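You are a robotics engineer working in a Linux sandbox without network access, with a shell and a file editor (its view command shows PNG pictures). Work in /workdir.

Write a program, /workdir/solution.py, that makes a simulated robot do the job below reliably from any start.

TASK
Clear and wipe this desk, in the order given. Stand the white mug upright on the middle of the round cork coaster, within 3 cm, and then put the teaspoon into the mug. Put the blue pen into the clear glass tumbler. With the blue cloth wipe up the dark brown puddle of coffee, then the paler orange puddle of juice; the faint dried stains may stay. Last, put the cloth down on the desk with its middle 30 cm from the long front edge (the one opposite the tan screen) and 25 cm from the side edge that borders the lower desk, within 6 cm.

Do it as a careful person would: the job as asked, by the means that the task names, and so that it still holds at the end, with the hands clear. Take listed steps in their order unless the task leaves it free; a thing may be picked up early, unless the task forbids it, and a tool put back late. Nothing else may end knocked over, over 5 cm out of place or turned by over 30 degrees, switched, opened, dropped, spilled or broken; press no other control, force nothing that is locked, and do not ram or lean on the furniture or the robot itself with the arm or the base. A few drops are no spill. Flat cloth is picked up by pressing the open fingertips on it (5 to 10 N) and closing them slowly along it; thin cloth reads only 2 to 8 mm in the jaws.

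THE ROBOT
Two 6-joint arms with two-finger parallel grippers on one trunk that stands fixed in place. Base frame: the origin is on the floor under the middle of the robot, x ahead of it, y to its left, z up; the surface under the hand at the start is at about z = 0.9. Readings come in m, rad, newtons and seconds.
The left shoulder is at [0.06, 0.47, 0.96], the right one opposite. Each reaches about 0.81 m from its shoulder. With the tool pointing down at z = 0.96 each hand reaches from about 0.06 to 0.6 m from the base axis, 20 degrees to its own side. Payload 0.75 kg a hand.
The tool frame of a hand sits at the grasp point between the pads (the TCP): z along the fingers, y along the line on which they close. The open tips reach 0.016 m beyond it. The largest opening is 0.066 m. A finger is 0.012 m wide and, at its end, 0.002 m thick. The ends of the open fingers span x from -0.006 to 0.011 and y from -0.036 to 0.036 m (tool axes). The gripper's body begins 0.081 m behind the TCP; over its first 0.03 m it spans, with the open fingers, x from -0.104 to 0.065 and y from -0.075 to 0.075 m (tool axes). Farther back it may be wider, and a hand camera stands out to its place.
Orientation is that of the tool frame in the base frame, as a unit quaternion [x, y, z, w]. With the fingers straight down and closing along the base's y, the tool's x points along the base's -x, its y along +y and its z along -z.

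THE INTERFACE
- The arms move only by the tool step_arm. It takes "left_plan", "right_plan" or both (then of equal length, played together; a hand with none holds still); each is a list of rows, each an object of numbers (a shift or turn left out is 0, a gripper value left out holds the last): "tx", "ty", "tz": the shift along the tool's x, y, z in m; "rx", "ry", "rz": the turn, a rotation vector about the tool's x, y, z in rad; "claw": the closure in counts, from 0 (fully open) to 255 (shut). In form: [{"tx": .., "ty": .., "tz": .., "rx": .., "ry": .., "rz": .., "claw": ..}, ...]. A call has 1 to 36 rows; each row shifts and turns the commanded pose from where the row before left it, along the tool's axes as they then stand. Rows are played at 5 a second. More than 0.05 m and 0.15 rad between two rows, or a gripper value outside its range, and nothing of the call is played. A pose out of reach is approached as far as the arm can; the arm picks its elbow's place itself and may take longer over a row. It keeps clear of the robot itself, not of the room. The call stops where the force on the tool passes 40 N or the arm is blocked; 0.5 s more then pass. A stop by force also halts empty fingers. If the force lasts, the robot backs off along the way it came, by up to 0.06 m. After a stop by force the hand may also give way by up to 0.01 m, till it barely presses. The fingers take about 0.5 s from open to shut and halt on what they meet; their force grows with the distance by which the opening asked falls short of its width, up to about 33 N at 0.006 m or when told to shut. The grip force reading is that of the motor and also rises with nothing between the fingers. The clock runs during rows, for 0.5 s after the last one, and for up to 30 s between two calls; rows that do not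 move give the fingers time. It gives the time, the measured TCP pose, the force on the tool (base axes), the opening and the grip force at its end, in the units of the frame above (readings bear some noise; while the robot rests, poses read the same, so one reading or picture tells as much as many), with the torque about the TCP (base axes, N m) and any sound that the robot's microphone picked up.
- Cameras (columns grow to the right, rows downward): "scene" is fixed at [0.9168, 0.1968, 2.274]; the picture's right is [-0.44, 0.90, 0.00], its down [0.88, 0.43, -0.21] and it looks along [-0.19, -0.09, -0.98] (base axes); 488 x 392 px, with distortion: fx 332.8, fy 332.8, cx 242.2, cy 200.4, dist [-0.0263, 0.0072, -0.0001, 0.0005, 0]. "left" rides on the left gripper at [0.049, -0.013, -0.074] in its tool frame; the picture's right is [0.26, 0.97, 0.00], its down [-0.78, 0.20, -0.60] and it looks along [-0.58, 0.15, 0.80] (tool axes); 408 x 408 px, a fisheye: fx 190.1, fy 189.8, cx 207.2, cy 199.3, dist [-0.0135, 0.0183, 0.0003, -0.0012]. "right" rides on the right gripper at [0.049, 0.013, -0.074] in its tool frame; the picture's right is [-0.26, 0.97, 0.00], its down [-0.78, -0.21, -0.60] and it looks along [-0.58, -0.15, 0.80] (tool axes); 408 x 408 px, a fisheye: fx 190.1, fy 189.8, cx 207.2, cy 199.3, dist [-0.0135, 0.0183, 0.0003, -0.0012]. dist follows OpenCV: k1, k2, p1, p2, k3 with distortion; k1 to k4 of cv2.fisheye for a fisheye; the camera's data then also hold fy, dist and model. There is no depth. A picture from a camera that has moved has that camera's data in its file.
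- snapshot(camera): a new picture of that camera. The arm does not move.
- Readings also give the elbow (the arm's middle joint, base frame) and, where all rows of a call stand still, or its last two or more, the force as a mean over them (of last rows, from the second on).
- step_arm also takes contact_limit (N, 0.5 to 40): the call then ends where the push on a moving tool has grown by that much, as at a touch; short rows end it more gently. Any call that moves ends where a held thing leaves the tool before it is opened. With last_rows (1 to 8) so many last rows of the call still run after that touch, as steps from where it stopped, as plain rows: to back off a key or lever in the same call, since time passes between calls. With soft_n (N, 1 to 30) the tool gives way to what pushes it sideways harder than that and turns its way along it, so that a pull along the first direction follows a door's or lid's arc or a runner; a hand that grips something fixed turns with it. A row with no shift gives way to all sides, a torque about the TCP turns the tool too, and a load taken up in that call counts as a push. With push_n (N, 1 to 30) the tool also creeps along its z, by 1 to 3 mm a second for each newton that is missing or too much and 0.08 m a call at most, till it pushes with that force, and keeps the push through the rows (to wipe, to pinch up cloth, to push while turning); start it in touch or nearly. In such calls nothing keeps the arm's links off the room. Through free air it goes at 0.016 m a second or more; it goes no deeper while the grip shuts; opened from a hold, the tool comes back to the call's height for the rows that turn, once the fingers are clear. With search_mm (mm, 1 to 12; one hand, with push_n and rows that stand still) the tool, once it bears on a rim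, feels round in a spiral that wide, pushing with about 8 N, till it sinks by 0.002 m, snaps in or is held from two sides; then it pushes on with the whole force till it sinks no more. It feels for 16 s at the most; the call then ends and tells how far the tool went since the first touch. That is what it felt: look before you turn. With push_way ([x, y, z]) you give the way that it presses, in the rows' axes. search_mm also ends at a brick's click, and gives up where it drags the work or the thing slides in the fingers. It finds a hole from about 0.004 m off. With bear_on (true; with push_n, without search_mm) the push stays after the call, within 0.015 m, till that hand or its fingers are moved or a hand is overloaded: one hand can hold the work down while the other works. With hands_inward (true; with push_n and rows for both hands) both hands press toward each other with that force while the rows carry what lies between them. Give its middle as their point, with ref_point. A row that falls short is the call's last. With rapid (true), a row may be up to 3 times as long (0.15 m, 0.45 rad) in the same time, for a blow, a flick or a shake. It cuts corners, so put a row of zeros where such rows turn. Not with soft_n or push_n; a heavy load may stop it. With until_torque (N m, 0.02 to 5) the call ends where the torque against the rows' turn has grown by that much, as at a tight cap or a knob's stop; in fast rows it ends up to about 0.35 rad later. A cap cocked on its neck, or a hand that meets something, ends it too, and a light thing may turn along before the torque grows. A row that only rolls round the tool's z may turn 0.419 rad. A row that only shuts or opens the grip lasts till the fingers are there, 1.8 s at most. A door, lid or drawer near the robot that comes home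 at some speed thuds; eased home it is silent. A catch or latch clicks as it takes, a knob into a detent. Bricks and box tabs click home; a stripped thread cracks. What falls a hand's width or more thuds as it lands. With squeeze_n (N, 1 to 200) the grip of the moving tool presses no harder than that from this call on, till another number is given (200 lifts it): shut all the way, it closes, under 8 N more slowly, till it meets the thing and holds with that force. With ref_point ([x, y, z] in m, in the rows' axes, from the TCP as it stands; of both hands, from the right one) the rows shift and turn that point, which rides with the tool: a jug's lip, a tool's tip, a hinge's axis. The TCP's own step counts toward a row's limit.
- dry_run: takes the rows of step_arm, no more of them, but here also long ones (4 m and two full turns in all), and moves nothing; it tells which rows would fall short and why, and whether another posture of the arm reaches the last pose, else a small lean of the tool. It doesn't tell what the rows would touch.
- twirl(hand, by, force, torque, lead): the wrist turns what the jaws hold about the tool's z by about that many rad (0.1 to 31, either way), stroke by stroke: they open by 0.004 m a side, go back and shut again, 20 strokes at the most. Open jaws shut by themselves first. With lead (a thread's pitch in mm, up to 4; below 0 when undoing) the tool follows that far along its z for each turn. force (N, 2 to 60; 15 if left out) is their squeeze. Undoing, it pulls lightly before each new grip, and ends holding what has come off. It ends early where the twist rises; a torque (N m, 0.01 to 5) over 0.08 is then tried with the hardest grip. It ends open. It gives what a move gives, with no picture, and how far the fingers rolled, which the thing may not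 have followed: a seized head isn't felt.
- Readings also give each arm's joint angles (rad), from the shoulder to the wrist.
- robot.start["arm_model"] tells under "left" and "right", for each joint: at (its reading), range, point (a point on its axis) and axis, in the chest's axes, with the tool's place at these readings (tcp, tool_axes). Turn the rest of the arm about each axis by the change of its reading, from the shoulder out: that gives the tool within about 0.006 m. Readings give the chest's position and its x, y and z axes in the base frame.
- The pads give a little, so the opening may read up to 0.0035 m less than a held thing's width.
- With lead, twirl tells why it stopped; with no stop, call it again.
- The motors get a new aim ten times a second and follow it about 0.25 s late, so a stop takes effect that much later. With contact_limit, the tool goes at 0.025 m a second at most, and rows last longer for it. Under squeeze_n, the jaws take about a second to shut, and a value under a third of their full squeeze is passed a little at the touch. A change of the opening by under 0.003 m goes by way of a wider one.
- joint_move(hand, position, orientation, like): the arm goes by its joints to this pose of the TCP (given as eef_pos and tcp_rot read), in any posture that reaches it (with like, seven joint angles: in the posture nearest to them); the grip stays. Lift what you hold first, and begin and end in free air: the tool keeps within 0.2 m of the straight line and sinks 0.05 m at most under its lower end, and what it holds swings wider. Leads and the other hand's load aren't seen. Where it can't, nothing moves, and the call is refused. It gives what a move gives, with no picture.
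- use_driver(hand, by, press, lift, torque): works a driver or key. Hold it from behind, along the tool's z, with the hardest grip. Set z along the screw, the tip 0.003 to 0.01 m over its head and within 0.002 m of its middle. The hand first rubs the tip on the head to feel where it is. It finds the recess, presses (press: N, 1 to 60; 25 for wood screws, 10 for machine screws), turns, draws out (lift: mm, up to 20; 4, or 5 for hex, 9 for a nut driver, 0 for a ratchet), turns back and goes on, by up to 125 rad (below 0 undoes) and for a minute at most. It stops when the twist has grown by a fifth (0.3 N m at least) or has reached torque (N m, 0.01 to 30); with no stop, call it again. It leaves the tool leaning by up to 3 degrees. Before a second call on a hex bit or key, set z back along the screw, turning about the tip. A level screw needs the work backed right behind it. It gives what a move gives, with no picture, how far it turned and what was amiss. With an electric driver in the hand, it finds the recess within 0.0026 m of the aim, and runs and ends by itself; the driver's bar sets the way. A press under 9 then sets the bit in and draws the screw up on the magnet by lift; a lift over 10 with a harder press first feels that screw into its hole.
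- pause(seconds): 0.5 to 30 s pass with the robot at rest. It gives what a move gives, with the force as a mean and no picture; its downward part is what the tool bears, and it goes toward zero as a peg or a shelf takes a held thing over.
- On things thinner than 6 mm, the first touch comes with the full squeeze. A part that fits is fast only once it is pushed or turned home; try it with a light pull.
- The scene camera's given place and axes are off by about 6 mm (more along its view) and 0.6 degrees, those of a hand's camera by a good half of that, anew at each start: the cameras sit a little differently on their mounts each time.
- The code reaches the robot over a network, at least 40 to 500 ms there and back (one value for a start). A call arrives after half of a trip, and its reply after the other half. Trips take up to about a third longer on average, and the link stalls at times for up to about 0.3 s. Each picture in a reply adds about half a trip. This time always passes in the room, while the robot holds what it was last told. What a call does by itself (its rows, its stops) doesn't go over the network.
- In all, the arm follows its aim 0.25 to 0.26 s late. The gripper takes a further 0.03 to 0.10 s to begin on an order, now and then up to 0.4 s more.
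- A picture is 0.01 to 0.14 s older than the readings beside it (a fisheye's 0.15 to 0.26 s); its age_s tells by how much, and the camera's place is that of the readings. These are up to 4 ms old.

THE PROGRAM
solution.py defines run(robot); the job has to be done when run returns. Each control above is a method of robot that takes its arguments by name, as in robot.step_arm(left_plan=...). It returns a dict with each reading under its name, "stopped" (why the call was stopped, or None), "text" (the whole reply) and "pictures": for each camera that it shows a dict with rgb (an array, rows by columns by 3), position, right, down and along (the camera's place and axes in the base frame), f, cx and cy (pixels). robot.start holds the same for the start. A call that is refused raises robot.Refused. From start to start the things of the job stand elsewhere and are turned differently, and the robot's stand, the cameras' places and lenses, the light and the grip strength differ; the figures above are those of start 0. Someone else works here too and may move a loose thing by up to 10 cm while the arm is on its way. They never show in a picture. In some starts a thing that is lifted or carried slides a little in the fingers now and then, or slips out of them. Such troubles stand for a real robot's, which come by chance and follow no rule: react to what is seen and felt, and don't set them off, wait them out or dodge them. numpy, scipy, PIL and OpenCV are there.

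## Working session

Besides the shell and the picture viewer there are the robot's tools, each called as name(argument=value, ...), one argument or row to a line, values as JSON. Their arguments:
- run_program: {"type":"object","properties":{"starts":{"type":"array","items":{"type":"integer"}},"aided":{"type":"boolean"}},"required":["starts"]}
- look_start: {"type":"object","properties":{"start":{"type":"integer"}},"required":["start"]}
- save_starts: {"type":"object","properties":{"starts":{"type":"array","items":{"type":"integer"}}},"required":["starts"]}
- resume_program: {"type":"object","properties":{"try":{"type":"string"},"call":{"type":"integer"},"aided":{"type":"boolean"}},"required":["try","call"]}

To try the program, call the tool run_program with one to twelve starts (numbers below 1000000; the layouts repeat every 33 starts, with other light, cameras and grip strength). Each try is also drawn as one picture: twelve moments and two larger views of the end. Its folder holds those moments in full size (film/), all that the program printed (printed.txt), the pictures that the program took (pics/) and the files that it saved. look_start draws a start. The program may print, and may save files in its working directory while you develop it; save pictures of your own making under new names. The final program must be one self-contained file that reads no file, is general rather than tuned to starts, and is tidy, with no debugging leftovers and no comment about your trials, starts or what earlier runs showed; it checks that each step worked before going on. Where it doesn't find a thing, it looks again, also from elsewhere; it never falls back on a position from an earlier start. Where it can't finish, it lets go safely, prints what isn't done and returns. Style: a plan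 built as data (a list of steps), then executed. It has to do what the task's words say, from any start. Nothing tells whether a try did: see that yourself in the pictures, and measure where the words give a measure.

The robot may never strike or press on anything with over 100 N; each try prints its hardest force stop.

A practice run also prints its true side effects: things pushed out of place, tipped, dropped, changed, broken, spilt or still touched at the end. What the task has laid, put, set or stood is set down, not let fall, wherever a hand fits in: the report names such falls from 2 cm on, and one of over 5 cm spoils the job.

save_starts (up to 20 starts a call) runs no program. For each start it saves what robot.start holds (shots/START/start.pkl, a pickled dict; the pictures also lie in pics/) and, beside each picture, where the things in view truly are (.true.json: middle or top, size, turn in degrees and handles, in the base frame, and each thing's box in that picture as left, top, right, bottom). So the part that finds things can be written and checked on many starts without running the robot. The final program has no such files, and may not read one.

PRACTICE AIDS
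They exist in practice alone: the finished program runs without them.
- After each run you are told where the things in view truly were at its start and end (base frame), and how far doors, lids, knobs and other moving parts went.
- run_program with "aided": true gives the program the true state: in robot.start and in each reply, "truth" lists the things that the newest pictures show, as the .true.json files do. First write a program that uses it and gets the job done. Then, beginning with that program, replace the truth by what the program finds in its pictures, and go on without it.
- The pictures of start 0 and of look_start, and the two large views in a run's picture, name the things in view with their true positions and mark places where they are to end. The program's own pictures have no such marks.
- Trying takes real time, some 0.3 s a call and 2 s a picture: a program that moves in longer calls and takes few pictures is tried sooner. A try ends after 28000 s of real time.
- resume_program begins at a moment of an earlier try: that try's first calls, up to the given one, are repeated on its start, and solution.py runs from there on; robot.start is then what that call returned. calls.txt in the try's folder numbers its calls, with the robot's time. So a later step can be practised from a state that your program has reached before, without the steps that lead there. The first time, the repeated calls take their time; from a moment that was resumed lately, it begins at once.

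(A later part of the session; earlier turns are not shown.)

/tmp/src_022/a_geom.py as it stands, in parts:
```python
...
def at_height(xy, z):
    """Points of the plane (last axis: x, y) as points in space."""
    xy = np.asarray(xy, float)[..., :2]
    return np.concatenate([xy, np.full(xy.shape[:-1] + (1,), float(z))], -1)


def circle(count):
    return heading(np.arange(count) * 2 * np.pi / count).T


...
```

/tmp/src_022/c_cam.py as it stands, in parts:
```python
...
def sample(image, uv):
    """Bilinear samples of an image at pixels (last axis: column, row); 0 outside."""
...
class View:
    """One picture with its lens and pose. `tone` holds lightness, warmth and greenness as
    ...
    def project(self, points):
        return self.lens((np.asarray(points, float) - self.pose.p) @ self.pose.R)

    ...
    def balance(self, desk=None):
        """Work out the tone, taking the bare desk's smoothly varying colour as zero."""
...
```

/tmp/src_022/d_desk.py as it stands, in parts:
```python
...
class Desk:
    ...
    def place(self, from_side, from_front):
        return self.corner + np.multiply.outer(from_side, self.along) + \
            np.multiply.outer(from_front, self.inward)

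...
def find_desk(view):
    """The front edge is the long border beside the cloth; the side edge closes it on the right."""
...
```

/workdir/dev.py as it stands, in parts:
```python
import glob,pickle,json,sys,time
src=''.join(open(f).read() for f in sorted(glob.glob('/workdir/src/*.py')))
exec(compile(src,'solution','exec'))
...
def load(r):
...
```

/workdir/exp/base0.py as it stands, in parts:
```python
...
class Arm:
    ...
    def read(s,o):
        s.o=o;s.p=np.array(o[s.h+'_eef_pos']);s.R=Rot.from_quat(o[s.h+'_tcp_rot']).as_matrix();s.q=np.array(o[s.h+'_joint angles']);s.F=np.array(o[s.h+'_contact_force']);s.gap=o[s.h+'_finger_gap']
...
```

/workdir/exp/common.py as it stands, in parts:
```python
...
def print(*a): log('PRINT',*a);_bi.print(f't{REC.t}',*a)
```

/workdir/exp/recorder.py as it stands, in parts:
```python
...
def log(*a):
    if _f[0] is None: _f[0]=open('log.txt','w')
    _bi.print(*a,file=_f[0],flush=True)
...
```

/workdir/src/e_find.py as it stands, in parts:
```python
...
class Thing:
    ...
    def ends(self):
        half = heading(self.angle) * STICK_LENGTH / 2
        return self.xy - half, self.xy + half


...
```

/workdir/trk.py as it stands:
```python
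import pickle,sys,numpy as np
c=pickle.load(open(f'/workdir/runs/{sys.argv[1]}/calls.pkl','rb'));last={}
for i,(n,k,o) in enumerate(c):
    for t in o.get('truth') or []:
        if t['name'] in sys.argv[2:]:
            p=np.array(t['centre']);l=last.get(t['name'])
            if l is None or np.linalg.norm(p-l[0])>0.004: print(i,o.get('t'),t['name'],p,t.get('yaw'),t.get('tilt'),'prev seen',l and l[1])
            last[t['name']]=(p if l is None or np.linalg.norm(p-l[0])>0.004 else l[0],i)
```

```bash
cd /workdir && cat > ends.py <<'E'
"""python ends.py RUN : last scene picture rectified to desk coordinates; green ring = 6 cm round the cloth's goal"""
import sys,glob,json
exec(''.join(open(f).read() for f in sorted(glob.glob('/workdir/src/*.py'))))
tiles=[]
for d in sorted(glob.glob(f'/workdir/runs/{sys.argv[1]}_start*')):
    f=sorted(glob.glob(d+'/pics/*_scene.png'));cam=json.load(open(d+'/pics/000_scene.json'))
    a,b=(View(cam|{'rgb':cv2.imread(x)[...,::-1]}) for x in (f[2],f[-1]))
    D=find_desk(b.balance(None))
    if not (D and D.corner_seen): D=find_desk(a.balance(None))
    s,fr=np.meshgrid(np.arange(-0.02,0.82,0.002),np.arange(-0.05,0.43,0.002));P=at_height(D.place(s,fr),0.9)
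    t=sample(b.rgb,b.project(P));t=np.ascontiguousarray(np.clip(t*(215/np.percentile(t,90)),0,255).astype(np.uint8)[...,::-1])
    cv2.circle(t,(135,175),30,(0,200,0),1);cv2.putText(t,d.split('start')[1],(340,232),0,0.6,(0,0,255),2);tiles.append(t)
while len(tiles)%3: tiles.append(tiles[0]*0)
cv2.imwrite('/tmp/ends.png',np.vstack([np.hstack(tiles[i:i+3]) for i in range(0,len(tiles),3)]))
E
python ends.py 023; grep -E "PLAN|PRINT" runs/023_start167/log.txt | cut -c1-170;  grep -E "PLAN|PRINT" runs/023_start195/log.txt | cut -c1-170
```

```text
PLAN mug insert right cost 2.90 tilt 56 [ 1.07  0.62  1.16 -0.83  0.63  1.06] -> [ 0.67  0.76  0.87  0.19  0.59 -0.26] cpu 3.4
PLAN mug insert right cost 2.90 tilt 56 [ 0.64  0.78  0.86  0.48  0.61 -0.59] -> [ 0.69  0.77  0.85  0.05  0.59 -0.08] cpu 0.2
PLAN mug insert right cost 2.92 tilt 56 [ 0.68  0.78  0.86 -0.49  0.61  0.61] -> [ 0.59  0.77  0.84 -0.01  0.59  0.02] cpu 0.2
PLANNED spoon relay left cost 1.42 tilt 25 [ 0.61  0.69  1.06  0.22  1.   -0.52] -> [ 0.64  0.81  0.83  0.4   1.31 -1.18]
PRINT While trying to put the teaspoon into the mug: the left arm stopped: stopped in row 9 (left hand): the held thing left the tool; the commanded pose is now the measu
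PLANNED spoon relay left cost 1.49 tilt 25 [0.6  0.67 1.11 0.23 0.98 2.59] -> [0.63 0.8  0.87 0.41 1.29 1.94]
PLANNED spoon insert right cost 0.86 tilt 25 [0.75 0.8  0.87 0.3  1.14 2.38] -> [ 0.64  0.67  1.02  0.    0.32 -0.  ]
PLANNED pen insert left cost 0.83 tilt 25 [ 0.48  0.67  1.1   0.11  0.95 -0.27] -> [0.24 0.58 1.23 1.   0.42 2.01]
PLAN cloth insert right cost 0.49 tilt 0 [ 0.54  0.32  1.58  0.    1.24 -0.03] -> [0.44 0.6  1.14 0.17 1.19 0.04] cpu 0.2
PRINT The desk is cleared and wiped.
PLAN mug insert right cost 0.44 tilt 33 [ 1.02  0.1   1.82 -0.2   0.67  0.36] -> [ 0.52  0.56  1.08  0.05  0.99 -0.09] cpu 2.2
PLANNED spoon insert right cost 1.01 tilt 12 [ 0.61  0.72  0.97  0.21  1.42 -1.39] -> [ 0.79  0.57  1.37 -1.51  1.11 -1.25]
PRINT While trying to put the teaspoon into the mug: the spoon is not in the hand
PLANNED spoon insert right cost 1.27 tilt 0 [ 0.66  0.75  0.9   0.    1.49 -1.29] -> [ 0.83  0.83  1.05 -1.6   1.48 -1.26]
PRINT While trying to put the teaspoon into the mug: the right arm stopped: stopped in row 9 (right hand): the held thing left the tool; the commanded pose is now the mea
PLANNED spoon insert right cost 1.48 tilt 0 [ 0.66  0.73  0.94  0.    1.48 -1.33] -> [ 0.83  0.83  1.05 -1.6   1.48 -1.26]
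PRINT While trying to put the teaspoon into the mug: the spoon is not in the hand
PLANNED spoon insert right cost 1.98 tilt 12 [ 0.69  0.73  0.94 -0.21  1.48  1.65] -> [ 0.82  0.88  1.08 -1.8   1.55  1.97]
PLANNED pen relay right cost 3.22 tilt 48 [ 0.85  0.96  0.71 -0.16  0.64  0.21] -> [ 1.03  0.33  1.86 -1.15  0.54  1.58]
PLANNED pen insert right cost 0.92 tilt 12 [ 0.88  0.56  1.24 -0.11  1.16  0.56] -> [ 0.82  0.76  1.04 -1.6   0.38 -1.46]
PLAN cloth insert right cost 0.44 tilt 0 [ 0.25 -0.02  2.05  0.    1.11 -0.35] -> [ 0.29  0.36  1.52  0.    1.26 -0.06] cpu 0.4
PRINT The desk is cleared and wiped.
```

View /tmp/ends.png

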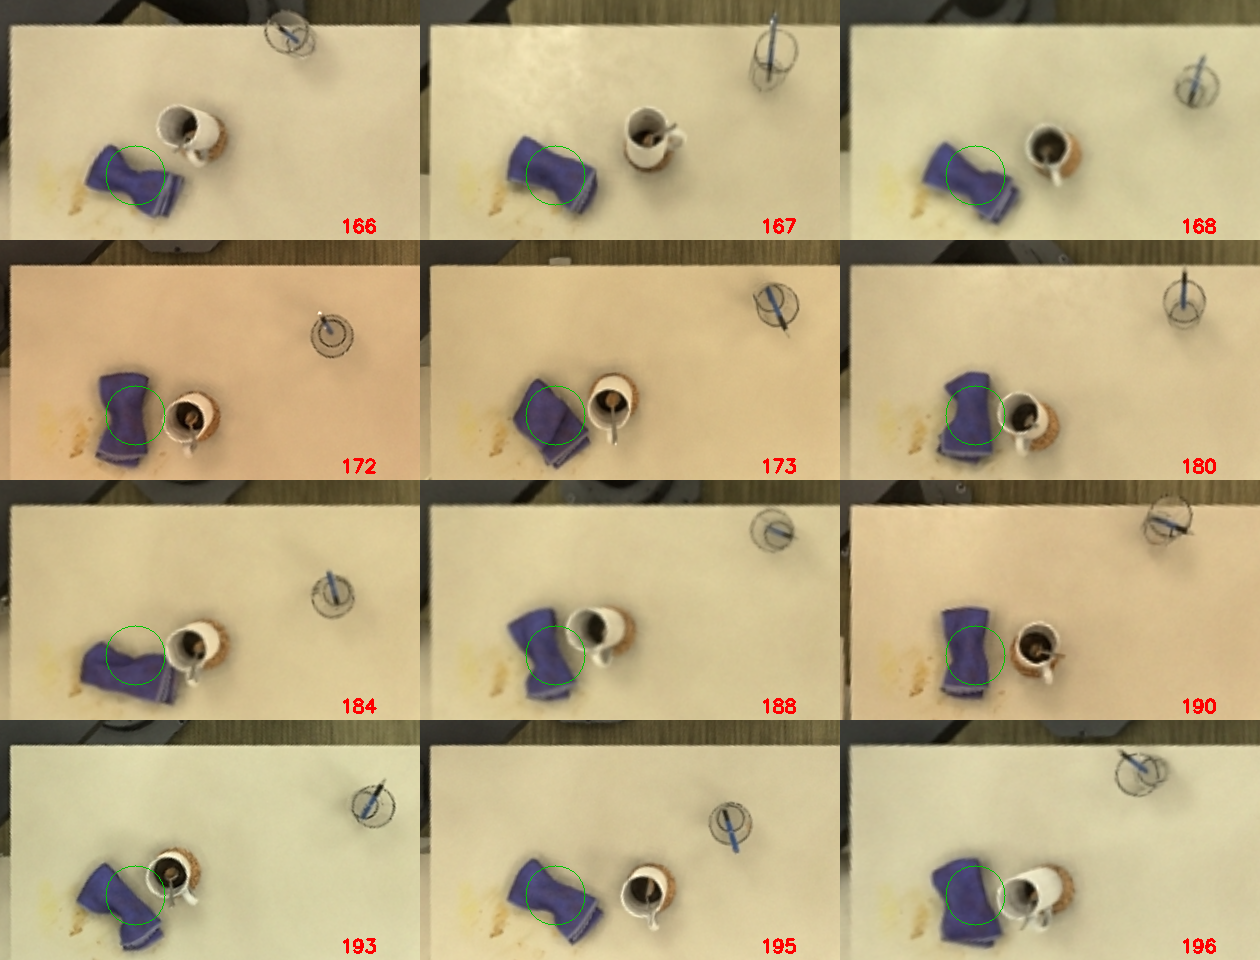

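```bash
cd /workdir && python trk.py 023_start167 mug coaster | cut -c1-100 | head -50; grep -E "^MAP" runs/023_start167/log.txt | cut -c1-120 | sed -n 4,9p
```

```text
0 0.0 mug [0.479 0.017 0.947] -45.0 0 prev seen None
0 0.0 coaster [ 0.653 -0.032  0.903] -149.0 0 prev seen None
39 88.6 mug [0.482 0.009 0.969] -41.0 6 prev seen 38
41 91.3 mug [0.488 0.009 0.972] -41.0 3 prev seen 40
43 95.2 mug [0.558 0.001 0.979] -17.0 10 prev seen 42
46 97.6 mug [ 0.591 -0.015  0.979] -15.0 10 prev seen 45
49 100.1 mug [ 0.616 -0.031  0.976] -15.0 10 prev seen 48
52 102.7 mug [ 0.645 -0.05   0.977] -15.0 9 prev seen 51
55 104.7 mug [ 0.647 -0.05   0.972] -17.0 10 prev seen 54
56 106.4 mug [ 0.649 -0.048  0.96 ] -17.0 10 prev seen 55
61 111.9 mug [ 0.651 -0.036  0.956] 1.0 4 prev seen 60
62 114.0 mug [ 0.649 -0.032  0.953] 4.0 0 prev seen 61
69 129.8 mug [ 0.653 -0.028  0.955] 8.0 2 prev seen 68
70 132.8 mug [ 0.646 -0.036  0.971] 9.0 7 prev seen 69
73 135.9 mug [ 0.65  -0.037  0.975] 11.0 8 prev seen 72
74 136.8 mug [ 0.651 -0.035  0.979] 13.0 9 prev seen 73
75 137.7 mug [ 0.653 -0.032  0.981] 15.0 9 prev seen 74
86 146.1 mug [ 0.651 -0.044  0.962] 17.0 9 prev seen 85
87 147.0 mug [ 0.651 -0.048  0.982] 17.0 11 prev seen 86
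90 149.0 mug [ 0.651 -0.049  0.978] 17.0 10 prev seen 89
91 149.9 mug [ 0.65  -0.048  0.973] 17.0 9 prev seen 90
93 151.6 mug [ 0.651 -0.047  0.969] 17.0 9 prev seen 92
94 152.4 mug [ 0.652 -0.046  0.965] 17.0 9 prev seen 93
97 155.0 mug [ 0.654 -0.044  0.961] 17.0 9 prev seen 96
101 160.2 mug [ 0.647 -0.025  0.956] 47.0 3 prev seen 100
156 211.9 mug [ 0.652 -0.022  0.957] 43.0 5 prev seen 155
156 211.9 coaster [ 0.657 -0.031  0.903] -144.0 0 prev seen 155
158 213.7 mug [ 0.647 -0.024  0.96 ] 46.0 3 prev seen 157
159 214.6 mug [ 0.645 -0.025  0.964] 47.0 3 prev seen 158
160 215.6 mug [ 0.642 -0.026  0.967] 49.0 2 prev seen 159
162 217.5 mug [ 0.637 -0.028  0.969] 51.0 2 prev seen 161
164 219.3 mug [ 0.632 -0.028  0.974] 54.0 3 prev seen 163
167 222.0 mug [ 0.63 -0.03  0.97] 55.0 3 prev seen 166
169 223.9 mug [ 0.633 -0.027  0.973] 55.0 3 prev seen 168
176 229.8 mug [ 0.638 -0.025  0.973] 50.0 6 prev seen 175
177 230.8 mug [ 0.641 -0.025  0.979] 47.0 6 prev seen 176
182 234.8 mug [ 0.642 -0.024  0.972] 45.0 6 prev seen 181
184 236.6 mug [ 0.638 -0.025  0.975] 50.0 5 prev seen 183
186 238.6 mug [ 0.634 -0.026  0.974] 54.0 5 prev seen 185
189 None mug [ 0.634 -0.026  0.978] 56.0 6 prev seen 188
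190 241.7 mug [ 0.648 -0.036  0.978] 54.0 5 prev seen 189
193 243.9 mug [ 0.65  -0.036  0.974] 53.0 4 prev seen 192
194 244.7 mug [ 0.651 -0.035  0.969] 52.0 4 prev seen 193
196 246.5 mug [ 0.657 -0.031  0.968] 49.0 8 prev seen 195
198 248.2 mug [ 0.659 -0.029  0.962] 49.0 8 prev seen 197
202 252.9 mug [ 0.668 -0.03   0.953] 41.0 0 prev seen 201
MAP  mug [-7 -1](0.46) coaster [-9  1](0.60) spoon [-12   5](0.86) pen [-9  2](0.43) tumbler [-11   1](0.66) cloth [-10 
MAP  mug [-7 -1](0.43) coaster [-9  2](0.60) spoon [-12   5](0.85) pen [-9  2](0.44) tumbler [-11   1](0.66) cloth [-11 
MAP  mug [-7 -3](0.20) coaster [-5  1](0.99) spoon [-14   8](0.82) pen [-9  2](0.43) tumbler [-11   1](0.66) cloth [-10 
MAP  mug [-12   4](0.19) coaster [-5  0](2.15) spoon [-14   8](0.80) pen [-9  2](0.43) tumbler [-11   1](0.65) cloth [-1
MAP  mug [-12   2](0.21) coaster [-7  2](0.56) spoon [-12   5](0.87) pen [-9  2](0.43) tumbler [-11   1](0.66) cloth [-1
MAP  mug [-12   2](0.22) coaster [-7  2](0.55) spoon [-11   4](0.87) pen [-9  2](0.43) tumbler [-11   1](0.65) cloth [-1
```

```bash
cd /workdir && awk '/PLANNED spoon/{f=1} /PLANNED pen/{f=0} f' runs/023_start195/log.txt | grep -E "PLANNED|PRINT|grip|held|SWING|lower" | cut -c1-175 | head -70
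```

```text
PLANNED spoon insert right cost 1.01 tilt 12 [ 0.61  0.72  0.97  0.21  1.42 -1.39] -> [ 0.79  0.57  1.37 -1.51  1.11 -1.25]
  #75 t129.1 w281 put_into/lower/reach_first right p [ 0.483 -0.122  0.925] err [-1 -1 -5] F [3.5 1.7 7.1] gap 0.0469
  #76 t130.8 w284 put_into/lower/touch/glide right p [ 0.484 -0.122  0.92 ] err [ 0 -2  3] F [13.9  8.  16.1] gap 0.0459
  #78 t133.7 w289 put_into/take right grip (0.0, 4) p [ 0.486 -0.122  0.921] gap 0.0015
       held spoon off [ -5 -21 -68] {'centre': [0.465, -0.105, 0.907], 'yaw': 125.0, 'tilt': 13, 'foot_top_z': [0.897, 0.918]}
PRINT While trying to put the teaspoon into the mug: the spoon is not in the hand
  #80 t138.7 w297 come_to_rest/recover/let_go right grip (np.float64(0.04701130680462981), 4) p [ 0.488 -0.125  0.988] gap 0.0469
PLANNED spoon insert right cost 1.27 tilt 0 [ 0.66  0.75  0.9   0.    1.49 -1.29] -> [ 0.83  0.83  1.05 -1.6   1.48 -1.26]
  #93 t157.7 w338 put_into/lower/reach_first right p [ 0.49  -0.135  0.926] err [-1 -1 -2] F [3.2 2.4 6.7] gap 0.0469
  #94 t159.3 w340 put_into/lower/touch/glide right p [ 0.492 -0.134  0.918] err [1 0 2] F [ 9.8  8.3 16.7] gap 0.0459
  #96 t162.0 w344 put_into/take right grip (0.0, 4) p [ 0.494 -0.134  0.919] gap 0.0082
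  !! call 97 step_arm stopped in row 9 (right hand): the held thing left the tool; the commanded pose is now the measured one
PRINT While trying to put the teaspoon into the mug: the right arm stopped: stopped in row 9 (right hand): the held thing left the tool; the commanded pose is now the measured
  #98 t167.3 w353 come_to_rest/recover/let_go right grip (np.float64(0.04701130680462981), 4) p [ 0.49  -0.135  0.98 ] gap 0.0471
PLANNED spoon insert right cost 1.48 tilt 0 [ 0.66  0.73  0.94  0.    1.48 -1.33] -> [ 0.83  0.83  1.05 -1.6   1.48 -1.26]
  #111 t185.9 w394 put_into/lower/reach_first right p [ 0.491 -0.139  0.931] err [1 0 3] F [3.3 3.3 5.8] gap 0.0397
  #112 t187.7 w397 put_into/lower/touch/glide right p [ 0.49  -0.139  0.918] err [1 0 2] F [-17.7 -12.9   3.6] gap 0.0397
  #113 t188.5 w398 put_into/lower/touch/glide right p [ 0.49  -0.139  0.918] err [1 0 5] F [-9.7 -7.6  6.9] gap 0.0401
  #115 t191.2 w402 put_into/take right grip (0.0, 4) p [ 0.49  -0.139  0.918] gap 0.0078
       held spoon off [ 16 -16 -63] {'centre': [0.487, -0.118, 0.907], 'yaw': 110.0, 'tilt': 0, 'foot_top_z': [0.9, 0.914]}
PRINT While trying to put the teaspoon into the mug: the spoon is not in the hand
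  #117 t196.0 w411 come_to_rest/recover/let_go right grip (np.float64(0.04), 4) p [ 0.488 -0.14   0.982] gap 0.04
PLANNED spoon insert right cost 1.98 tilt 12 [ 0.69  0.73  0.94 -0.21  1.48  1.65] -> [ 0.82  0.88  1.08 -1.8   1.55  1.97]
  #131 t214.6 w456 put_into/lower/reach_first right p [ 0.505 -0.158  0.93 ] err [ 2 -1  0] F [21.3 18.3  2.9] gap 0.047
  #132 t216.2 w458 put_into/lower/touch/glide right p [ 0.505 -0.159  0.92 ] err [ 2 -2  3] F [ 8.6  7.  13. ] gap 0.0466
  #134 t218.9 w463 put_into/take right grip (0.0, 4) p [ 0.505 -0.159  0.92 ] gap 0.0019
       held spoon off [ 1 -3  4] {'centre': [0.471, -0.115, 0.977], 'yaw': 120.0, 'tilt': 87, 'foot_top_z': [0.955, 1.0]}
       held spoon off [-4  1 -4] {'centre': [0.501, -0.125, 1.06], 'yaw': 98.0, 'tilt': 96, 'foot_top_z': [0.989, 1.131]}
   SWING None
       held spoon off [-4  0 -4] {'centre': [0.548, -0.157, 1.076], 'yaw': 98.0, 'tilt': 96, 'foot_top_z': [1.005, 1.148]}
   SWING None
       held spoon off [-5 -1 -4] {'centre': [0.595, -0.194, 1.087], 'yaw': 98.0, 'tilt': 95, 'foot_top_z': [1.015, 1.158]}
   SWING None
  #148 t236.7 w524 put_into/insert/lower/reach_first right p [ 0.59  -0.188  1.049] err [ 1 -1  4] F [2.9 2.3 4.8] gap 0.002
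       held spoon off [-5  0 -5] {'centre': [0.595, -0.196, 0.996], 'yaw': 97.0, 'tilt': 96, 'foot_top_z': [0.924, 1.067]}
  #149 t238.3 w528 put_into/insert/lower/touch/glide right p [ 0.59  -0.188  1.035] err [ 1 -1  2] F [2.4 2.6 5.5] gap 0.002
       held spoon off [-5  0 -5] {'centre': [0.595, -0.196, 0.982], 'yaw': 98.0, 'tilt': 95, 'foot_top_z': [0.911, 1.054]}
  #150 t239.2 w531 put_into/insert/lower/touch/glide right p [ 0.59  -0.188  1.034] err [ 1 -1  5] F [3.4 4.3 7.4] gap 0.0019
       held spoon off [-5  0 -4] {'centre': [0.595, -0.196, 0.982], 'yaw': 97.0, 'tilt': 96, 'foot_top_z': [0.911, 1.053]}
  #152 t242.5 w538 put_into/insert/let_go right grip (0.03, 4) p [ 0.59  -0.188  1.035] gap 0.0302
```

```bash
cd /workdir && cat > exp/takes.py <<'E'
import glob,re,sys,collections
C=collections.Counter()
for d in sorted(glob.glob('/workdir/runs/02[0-9]_*')):
    try: L=open(d+'/log.txt').read().split('\n')
    except FileNotFoundError: continue
    plan=None
    for i,l in enumerate(L):
        if l.startswith('PLAN'): plan=l.split()
        if 'put_into/take ' in l and ' grip ' in l:
            gap=float(l.split()[-1]);nxt=[x for x in L[i+1:i+5]]
            lost=any(x.startswith('PRINT') and ('not in the hand' in x or 'left the tool' in x) for x in nxt)
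            C[plan[1],'wide' if gap>0.005 else 'thin' if gap>0.001 else 'none',lost]+=1
            if lost: print(d[-12:],plan[1:4],'tilt',plan[7],gap,[x[-60:] for x in nxt if 'PRINT' in x][0])
print(sorted(C.items()))
E
python exp/takes.py; grep -h PRINT runs/02[0-3]_*/log.txt | sed -E 's/row [0-9]+//; s/(left|right)/X/g' | cut -c1-140 | sort | uniq -c | sort -rn | head -30
```

```text
/020_start66 ['spoon', 'insert', 'left'] tilt 12 0.0081 ng left the tool; the commanded pose is now the measured one
/020_start67 ['spoon', 'relay', 'right'] tilt 38 0.0001  put the teaspoon into the mug: the spoon is not in the hand
/020_start67 ['spoon', 'insert', 'left'] tilt 25 0.0  put the teaspoon into the mug: the spoon is not in the hand
/021_start79 ['pen', 'insert', 'left'] tilt 12 0.008  to put the pen into the tumbler: the pen is not in the hand
/021_start86 ['spoon', 'relay', 'left'] tilt 25 0.008 ng left the tool; the commanded pose is now the measured one
/021_start87 ['spoon', 'relay', 'left'] tilt 12 0.0  put the teaspoon into the mug: the spoon is not in the hand
022_start139 ['pen', 'relay', 'left'] tilt 38 0.0001  to put the pen into the tumbler: the pen is not in the hand
022_start142 ['pen', 'insert', 'left'] tilt 25 0.0  to put the pen into the tumbler: the pen is not in the hand
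022_start145 ['pen', 'insert', 'left'] tilt 12 0.0001  to put the pen into the tumbler: the pen is not in the hand
023_start167 ['spoon', 'relay', 'left'] tilt 25 0.0046 ng left the tool; the commanded pose is now the measured one
023_start195 ['spoon', 'insert', 'right'] tilt 12 0.0015  put the teaspoon into the mug: the spoon is not in the hand
023_start195 ['spoon', 'insert', 'right'] tilt 0 0.0082 ng left the tool; the commanded pose is now the measured one
023_start195 ['spoon', 'insert', 'right'] tilt 0 0.0078  put the teaspoon into the mug: the spoon is not in the hand
[(('pen', 'none', True), 3), (('pen', 'wide', False), 50), (('pen', 'wide', True), 1), (('spoon', 'none', True), 3), (('spoon', 'thin', False), 24), (('spoon', 'thin', True), 2), (('spoon', 'wide', False), 52), (('spoon', 'wide', True), 4)]
     42 PRINT The desk is cleared and wiped.
     16 PRINT While trying to stand the mug on the coaster: the fingers did not get over the mug's rim
      8 PRINT While trying to put the pen into the tumbler: the X arm cannot reach that far
      5 PRINT While trying to put the teaspoon into the mug: the spoon is not in the hand
      5 PRINT While trying to put the teaspoon into the mug: no way to take the spoon was found
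      5 PRINT While trying to put the pen into the tumbler: no way to take the pen was found
      4 PRINT While trying to put the teaspoon into the mug: the spoon does not show where it was
      4 PRINT While trying to put the teaspoon into the mug: the X arm cannot reach that far
      4 PRINT While trying to put the pen into the tumbler: the pen is not in the hand
      3 PRINT While trying to stand the mug on the coaster: the mug does not show where it was
      3 PRINT While trying to put the teaspoon into the mug: the X arm stopped: stopped in  (X hand): the held thing X the tool; the commanded pose 
      3 PRINT While trying to put the pen into the tumbler: no way to take the tumbler was found
      3 PRINT Not done: put the pen into the tumbler; wipe up the coffee; wipe up the juice; lay the cloth down at its place
      2 PRINT While trying to stand the mug on the coaster: the mug, as it is held, cannot be brought to the coaster
      2 PRINT While trying to lay the cloth down at its place: the cloth does not show where it was
      2 PRINT On the way to the mug: the X arm stopped: stopped in  (X hand): the held thing X the tool; the commanded pose is now the measured one
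      2 PRINT Not done: stand the mug on the coaster; put the teaspoon into the mug; put the pen into the tumbler; wipe up the coffee; wipe up the j
      1 PRINT While trying to stand the mug on the coaster: the mug is not in the hand
      1 PRINT While trying to stand the mug on the coaster: the coaster does not stay in its place
      1 PRINT While trying to stand the mug on the coaster: the X arm stopped: stopped in  (X hand): the force on the tool passed its limit at 40 N 
      1 PRINT On the way to the mug: the spoon is not in the hand
      1 PRINT Not done: put the teaspoon into the mug; put the pen into the tumbler; wipe up the coffee; wipe up the juice; lay the cloth down at it
```

```bash
cd /workdir && cat dev.py | head -60; cat src/g_calib.py
```

```text
import glob,pickle,json,sys,time
src=''.join(open(f).read() for f in sorted(glob.glob('/workdir/src/*.py')))
exec(compile(src,'solution','exec'))
np.set_printoptions(precision=4,suppress=True,linewidth=200)
from mont import mont
from tab import truth
def start(s): return pickle.load(open(f'/workdir/shots/{s}/start.pkl','rb'))
def tone_img(t):
    return np.clip(np.dstack([128+t[...,0]*160-t[...,1]*300,128+t[...,0]*160+t[...,2]*300,128+t[...,0]*160+t[...,1]*300]),0,255).astype(np.uint8)
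def true_desk(s):
    t=truth(s)['left desk top'];u=-heading(np.radians(t['yaw']));n=-leftward(u)
    return np.array(t['top'][:2])-0.6*u-0.52*n,u,n
ALL=sorted(int(p.split('/')[-1]) for p in glob.glob('/workdir/shots/*'))
def rd(d,h): return Pose(np.array(d[h+'_eef_pos']),Rotation.from_quat(d[h+'_tcp_rot']).as_matrix())
def qq(d,h): return np.delete(d[h+'_joint angles'],2)
def scene_view(d,pic=None):
    v=View(pic or d['pictures']['scene'])
    for h in ('left','right'): hide_arm(v,h,qq(d,h),d[h+'_finger_gap'])
    return v.balance()
def draw(v,F,scale=4,crop=None,tone=False):
    im=cv2.resize(tone_img(v.tone) if tone else np.clip(v.rgb[...,::-1]*1.25,0,255).astype(np.uint8),None,fx=scale,fy=scale,interpolation=cv2.INTER_CUBIC)
    im[cv2.resize(v.seen.astype(np.uint8),im.shape[1::-1],interpolation=cv2.INTER_NEAREST)==0,2]=90
    def pl(P,closed=False,col=(0,255,0)): cv2.polylines(im,[((v.project(P)+0.5)*scale-0.5).round().astype(np.int32)],closed,col,1)
    for k,t in F.items():
        if k in('mug','tumbler'):
            z=DESK_Z+(MUG_HEIGHT if k=='mug' else GLASS_HEIGHT);pl(at_height(t.xy+0.039*circle(40),z),True)
            if k=='mug': pl(at_height([t.xy+r*heading(t.angle) for r in (0.04,0.078)],0.975))
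        elif k in('pen','spoon'):
            a,b=t.ends();pl(at_height(np.linspace(a,b,8),0.905));pl(at_height(b+0.004*circle(8),0.905),True,(0,0,255))
        elif len(t.outline): pl(at_height(t.outline,0.902),True)
    if crop is not None:
        c=(v.project(crop[0])*scale).astype(int);r=crop[1]*scale;im=np.pad(im,((r,r),(r,r),(0,0)))[c[1]:c[1]+2*r,c[0]:c[0]+2*r]
    return np.ascontiguousarray(im)

def calls(run): return pickle.load(open(f'/workdir/runs/{run}/calls.pkl','rb'))
def state_at(C,i):
    for n,k,o in C[i::-1]:
        if 'left_eef_pos' in o: return o

NAMES={'mug':'mug','coaster':'coaster','spoon':'teaspoon','pen':'pen','tumbler':'tumbler','cloth':'blue microfibre cloth'}
def records(pattern,tag=None):
    for f in sorted(glob.glob(f'/workdir/runs/{pattern}/views.pkl')):
        for r in pickle.load(open(f,'rb')):
            r['run']=f.split('/')[-2].replace('_start','/');r['hand']=r['picture'].get('model')=='fisheye'
            if tag is None or tag(r): yield r
def load(r):
    p=dict(r['picture']);p['rgb']=cv2.imdecode(p['png'],1)[...,::-1]
    v=View(p);v.pose=Pose(*r['pose']);v.seen=np.unpackbits(r['seen'])[:v.seen.size].reshape(v.seen.shape)>0
    D=r['desk'] and Desk(**r['desk'])
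    if not r['hand']:
        v.seen[:]=True
        for h,a in r['arms'].items(): hide_arm(v,h,*a)
        if r['load'] in('spoon','pen'):
            h=r['grip'][0];v.hide((forward(h,r['arms'][h][0])@Pose(*r['grip'][1:3])).apply(STICK_LOAD),1)
    return v.balance(D),D,{k:Thing(**t) for k,t in r['things'].items()}
def true_of(r,k):
    t=r['truth'].get(NAMES[k])
    if not t: return None
    a=np.radians(t.get('yaw',0));return Thing(np.array(t['centre'][:2])-(0.019*heading(a) if k=='mug' else 0),a,t['centre'][2])
# ---------------------------------------------------------------------------------------------
# Calibration: joint offsets, hand camera mounts and the scene camera's pose, fitted together so
# that the hand cameras and the scene camera agree on the outlines that they see on the desk
# ---------------------------------------------------------------------------------------------
SCENE_DOUBT = [0.006, 0.006, 0.01] + [0.008] * 3
ARM_DOUBT = [0.015, 0.02, 0.02, 0.04, 0.035, 0.05] + [0.0035] * 3 + [0.005] * 3
POSE_DOUBT = np.array([0.001] * 3 + [0.003] * 3)


def slopes(function, x):
    """A function's value and its numerical Jacobian."""
    value = function(x)
    return value, np.stack([(function(x + 1e-5 * e) - value) / 1e-5 for e in np.eye(len(x))], 1)


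def landmarks(desk, things):
    """Points on outlines: their place, outward normal, kind (index of `marks`) and doubt."""
    groups = []
    sides, fronts = np.arange(0.02, 1.0, 0.02), np.arange(0.02, 0.3, 0.02)
    groups.append((desk.place(sides, 0.0), -desk.inward, DESK_Z, 0, 0.007))
    groups.append((desk.place(0.0, fronts), -desk.along, DESK_Z, 0, 0.007))
    if "coaster" in things:
        groups.append((things["coaster"].xy + COASTER_RADIUS * circle(24), circle(24), DESK_Z + 0.004, 1, 0.004))
    for name in {"coffee", "juice"} & set(things):
        outline = things[name].outline
        groups.append((outline[(outline @ circle(16).T).argmax(0)], circle(16), DESK_Z, 1, 0.006))
    if "pen" in things:
        along = heading(things["pen"].angle)
        for across in (leftward(along), -leftward(along)):
            spots = things["pen"].xy + np.linspace(-0.05, 0.045, 6)[:, None] * along + 0.005 * across
            groups.append((spots, across, DESK_Z + 0.005, 2, 0.005))
    return tuple(map(np.concatenate, zip(*[
        (at_height(xy, z), at_height(np.broadcast_to(normal, xy.shape), 0),
         np.full(len(xy), kind), np.full(len(xy), doubt)) for xy, normal, z, kind, doubt in groups])))


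def marks(view):
    """Images that are high on the bare desk, on cork or puddles, and on the pen."""
    light, warmth, _ = np.moveaxis(view.tone, -1, 0)
    return np.dstack([ramp(light, -0.7, -0.1) * ramp(np.abs(warmth), 0.2, 0.05), ramp(warmth, 0.15, 0.4),
                      ramp(light, -0.2, -0.7) * ramp(warmth, 0.1, -0.1)]).astype(np.float32)


def match_outlines(view, image, points, normals, kinds, reach):
    """Where the view shows each outline point, searched along its normal, and which were found."""
    steps = np.linspace(-reach, reach, 25)
    values, seen = view.at(points[:, None] + steps[:, None] * normals[:, None], image)
    values = values[np.arange(len(kinds)), :, kinds]
    fall = -np.gradient(cv2.GaussianBlur(values, (9, 1), 1.5), axis=1)
    peak, index = fall.argmax(1)[:, None], np.arange(25)
    weights = np.maximum(fall - 0.5 * fall.max(1, keepdims=True), 0) * (np.abs(index - peak) < 6)
    drop = np.where(index <= peak, values, 0).max(1) - np.where(index >= peak, values, 1).min(1)
    found = seen.all(1) & (drop > 0.4) & (peak[:, 0] % 24 > 0)
    return view.project(points + (weights @ steps / (weights.sum(1) + 1e-9))[:, None] * normals), found


def meet_plane(pose, rays, heights):
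    rays = rays @ pose.R.T
    return pose.p + rays * ((heights - pose.p[2]) / np.minimum(rays[:, 2], -1e-3))[:, None]


class Calibration:
    def __init__(self, arms, scene_pose):
        self.arms, self.given_scene = arms, scene_pose
        self.given_mount = {side: arm.mount for side, arm in arms.items()}
        self.slot = {side: slice(6 + 12 * i, 18 + 12 * i) for i, side in enumerate(arms)}
        self.doubt = np.array(SCENE_DOUBT + ARM_DOUBT * len(arms))
        self.x = np.zeros(len(self.doubt))
        self.sightings, self.tips, self.done = [], {}, set()

    def scene_pose(self, x=None):
        x = self.x if x is None else x
        return self.given_scene.moved(x[:3], x[3:6])

    def mount(self, side, x):
        return self.given_mount[side].moved(x[self.slot[side]][6:9], x[self.slot[side]][9:])

    def camera_pose(self, side, reading, x):
        return forward(side, reading + x[self.slot[side]][:6]) @ self.mount(side, x)

    def sight(self, side, reading, view, outlines, search):
        """Match one hand picture with the outlines, first turning it to its best fit."""
        points, normals, kinds, doubt = outlines
        view.pose = start = self.camera_pose(side, reading, self.x)
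        image = marks(view)
        soft, rows = blur(image, 2.5), np.arange(len(kinds))

        def agreement(turn):
            view.pose = start.moved(0.0, turn)
            values, seen = view.at(np.stack([points - 0.012 * normals, points + 0.012 * normals]), soft)
            return ((values[0] - values[1])[rows, kinds] * seen.all(0)) @ np.array([0.6, 1, 0])[kinds] - \
                0.5 * (turn @ turn) / 0.07 ** 2

        tilts = np.radians(np.arange(-search, search + 1, 2))
        x = np.r_[np.zeros(3), max((np.array([a, b, c]) for a in tilts for b in tilts
                                    for c in tilts[1::3] if search), key=agreement, default=np.zeros(3))]
        prior = np.diag(1 / np.array([0.012] * 3 + [0.07] * 3) ** 2)
        for reach in (0.025, 0.015, 0.008, 0.007):
            view.pose = start.moved(x[:3], x[3:])
            uv, found = match_outlines(view, image, points, normals, kinds, reach)
            rays, P, N = view.own_rays(uv[found]), points[found], normals[found]
            grain = 0.001 / (np.linalg.norm(view.project(P + 0.001 * N) - view.project(P), axis=1) + 1e-3)
            sigma = doubt[found] * np.hypot(1, grain / 0.003)
            for _ in range(3):
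                miss, J = slopes(lambda x: ((meet_plane(start.moved(x[:3], x[3:]), rays, P[:, 2]) - P) * N).sum(1), x)
                weight = 1 / (sigma * (1 + (miss / (reach / 3 + grain)) ** 2)) ** 2
                x = x - np.linalg.solve(J.T * weight @ J + prior, J.T * weight @ miss + prior @ x)
        keep = np.abs(miss) < 0.003 + grain
        if keep.sum() >= 20:
            scene = self.scene_pose()
            self.sightings.append((side, reading, rays[keep], (P[keep] - scene.p) @ scene.R,
                                   P[keep, 2], N[keep], sigma[keep]))

    def sight_fingers(self, side, views, gap):
        """Find the open fingertips, which stay dark while the room behind them changes."""
        image = np.max([np.clip(view.tone[..., 0], -1.0, -0.2) for view in views], 0).astype(np.float32)
        lens, camera, self.tips[side] = views[0].lens, self.mount(side, self.x).inverse(), []
        for part, sign in zip(finger_parts(gap), (1, -1)):
            tip = np.array([0.004, sign * (gap / 2 + 0.001), 0.008])
            uv = lens(camera.apply(tip))
            u, v = uv.round().astype(int)
            shape = np.ones((244, 244), np.float32)
            corners = (lens(camera.apply(with_edges(part))) - (u, v) + 30.5) * 4 - 0.5
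            cv2.fillConvexPoly(shape, cv2.convexHull(corners.round().astype(np.int32)), 0)
            fit = cv2.matchTemplate(image[v - 52:v + 53, u - 52:u + 53],
                                    cv2.resize(shape, (61, 61), interpolation=cv2.INTER_AREA), cv2.TM_CCOEFF_NORMED)
            _, best, _, at = cv2.minMaxLoc(cv2.resize(fit, None, fx=5, fy=5, interpolation=cv2.INTER_CUBIC))
            if best > 0.85:
                self.tips[side].append((tip, uv + (np.array(at) - 112) / 5, lens))

    def solve(self):
        """Fit all sightings; gives their median miss in metres."""
        for _ in range(4):
            H, g, misses = np.diag(1 / self.doubt ** 2), self.x / self.doubt ** 2, [np.zeros(1)]
            for side, reading, rays, scene_rays, z, normals, sigma in self.sightings:
                def gaps(y):
                    camera = self.camera_pose(side, reading, y[6:]).moved(y[:3], y[3:6])
                    apart = meet_plane(camera, rays, z) - meet_plane(self.scene_pose(y[6:]), scene_rays, z)
                    return (apart * normals).sum(1)

                miss, J = slopes(gaps, np.r_[np.zeros(6), self.x])
                slack, J = J[:, :6] * POSE_DOUBT, J[:, 6:]
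                W = np.linalg.inv(np.diag(sigma ** 2 + miss ** 2) + slack @ slack.T)
                H, g = H + J.T @ W @ J, g + J.T @ W @ miss
                misses.append(np.abs(miss))
            for side, tips in self.tips.items():
                for tip, uv, lens in tips:
                    miss, J = slopes(lambda x: (lens(self.mount(side, x).inverse().apply(tip)) - uv) / 1.5, self.x)
                    H, g = H + J.T @ J, g + J.T @ miss
            self.x = self.x - np.linalg.solve(H, g)
        for side, arm in self.arms.items():
            arm.aim = arm.aim + self.x[self.slot[side]][:6] - arm.offsets
            arm.offsets, arm.mount = self.x[self.slot[side]][:6], self.mount(side, self.x)
        return float(np.median(np.concatenate(misses)))
```

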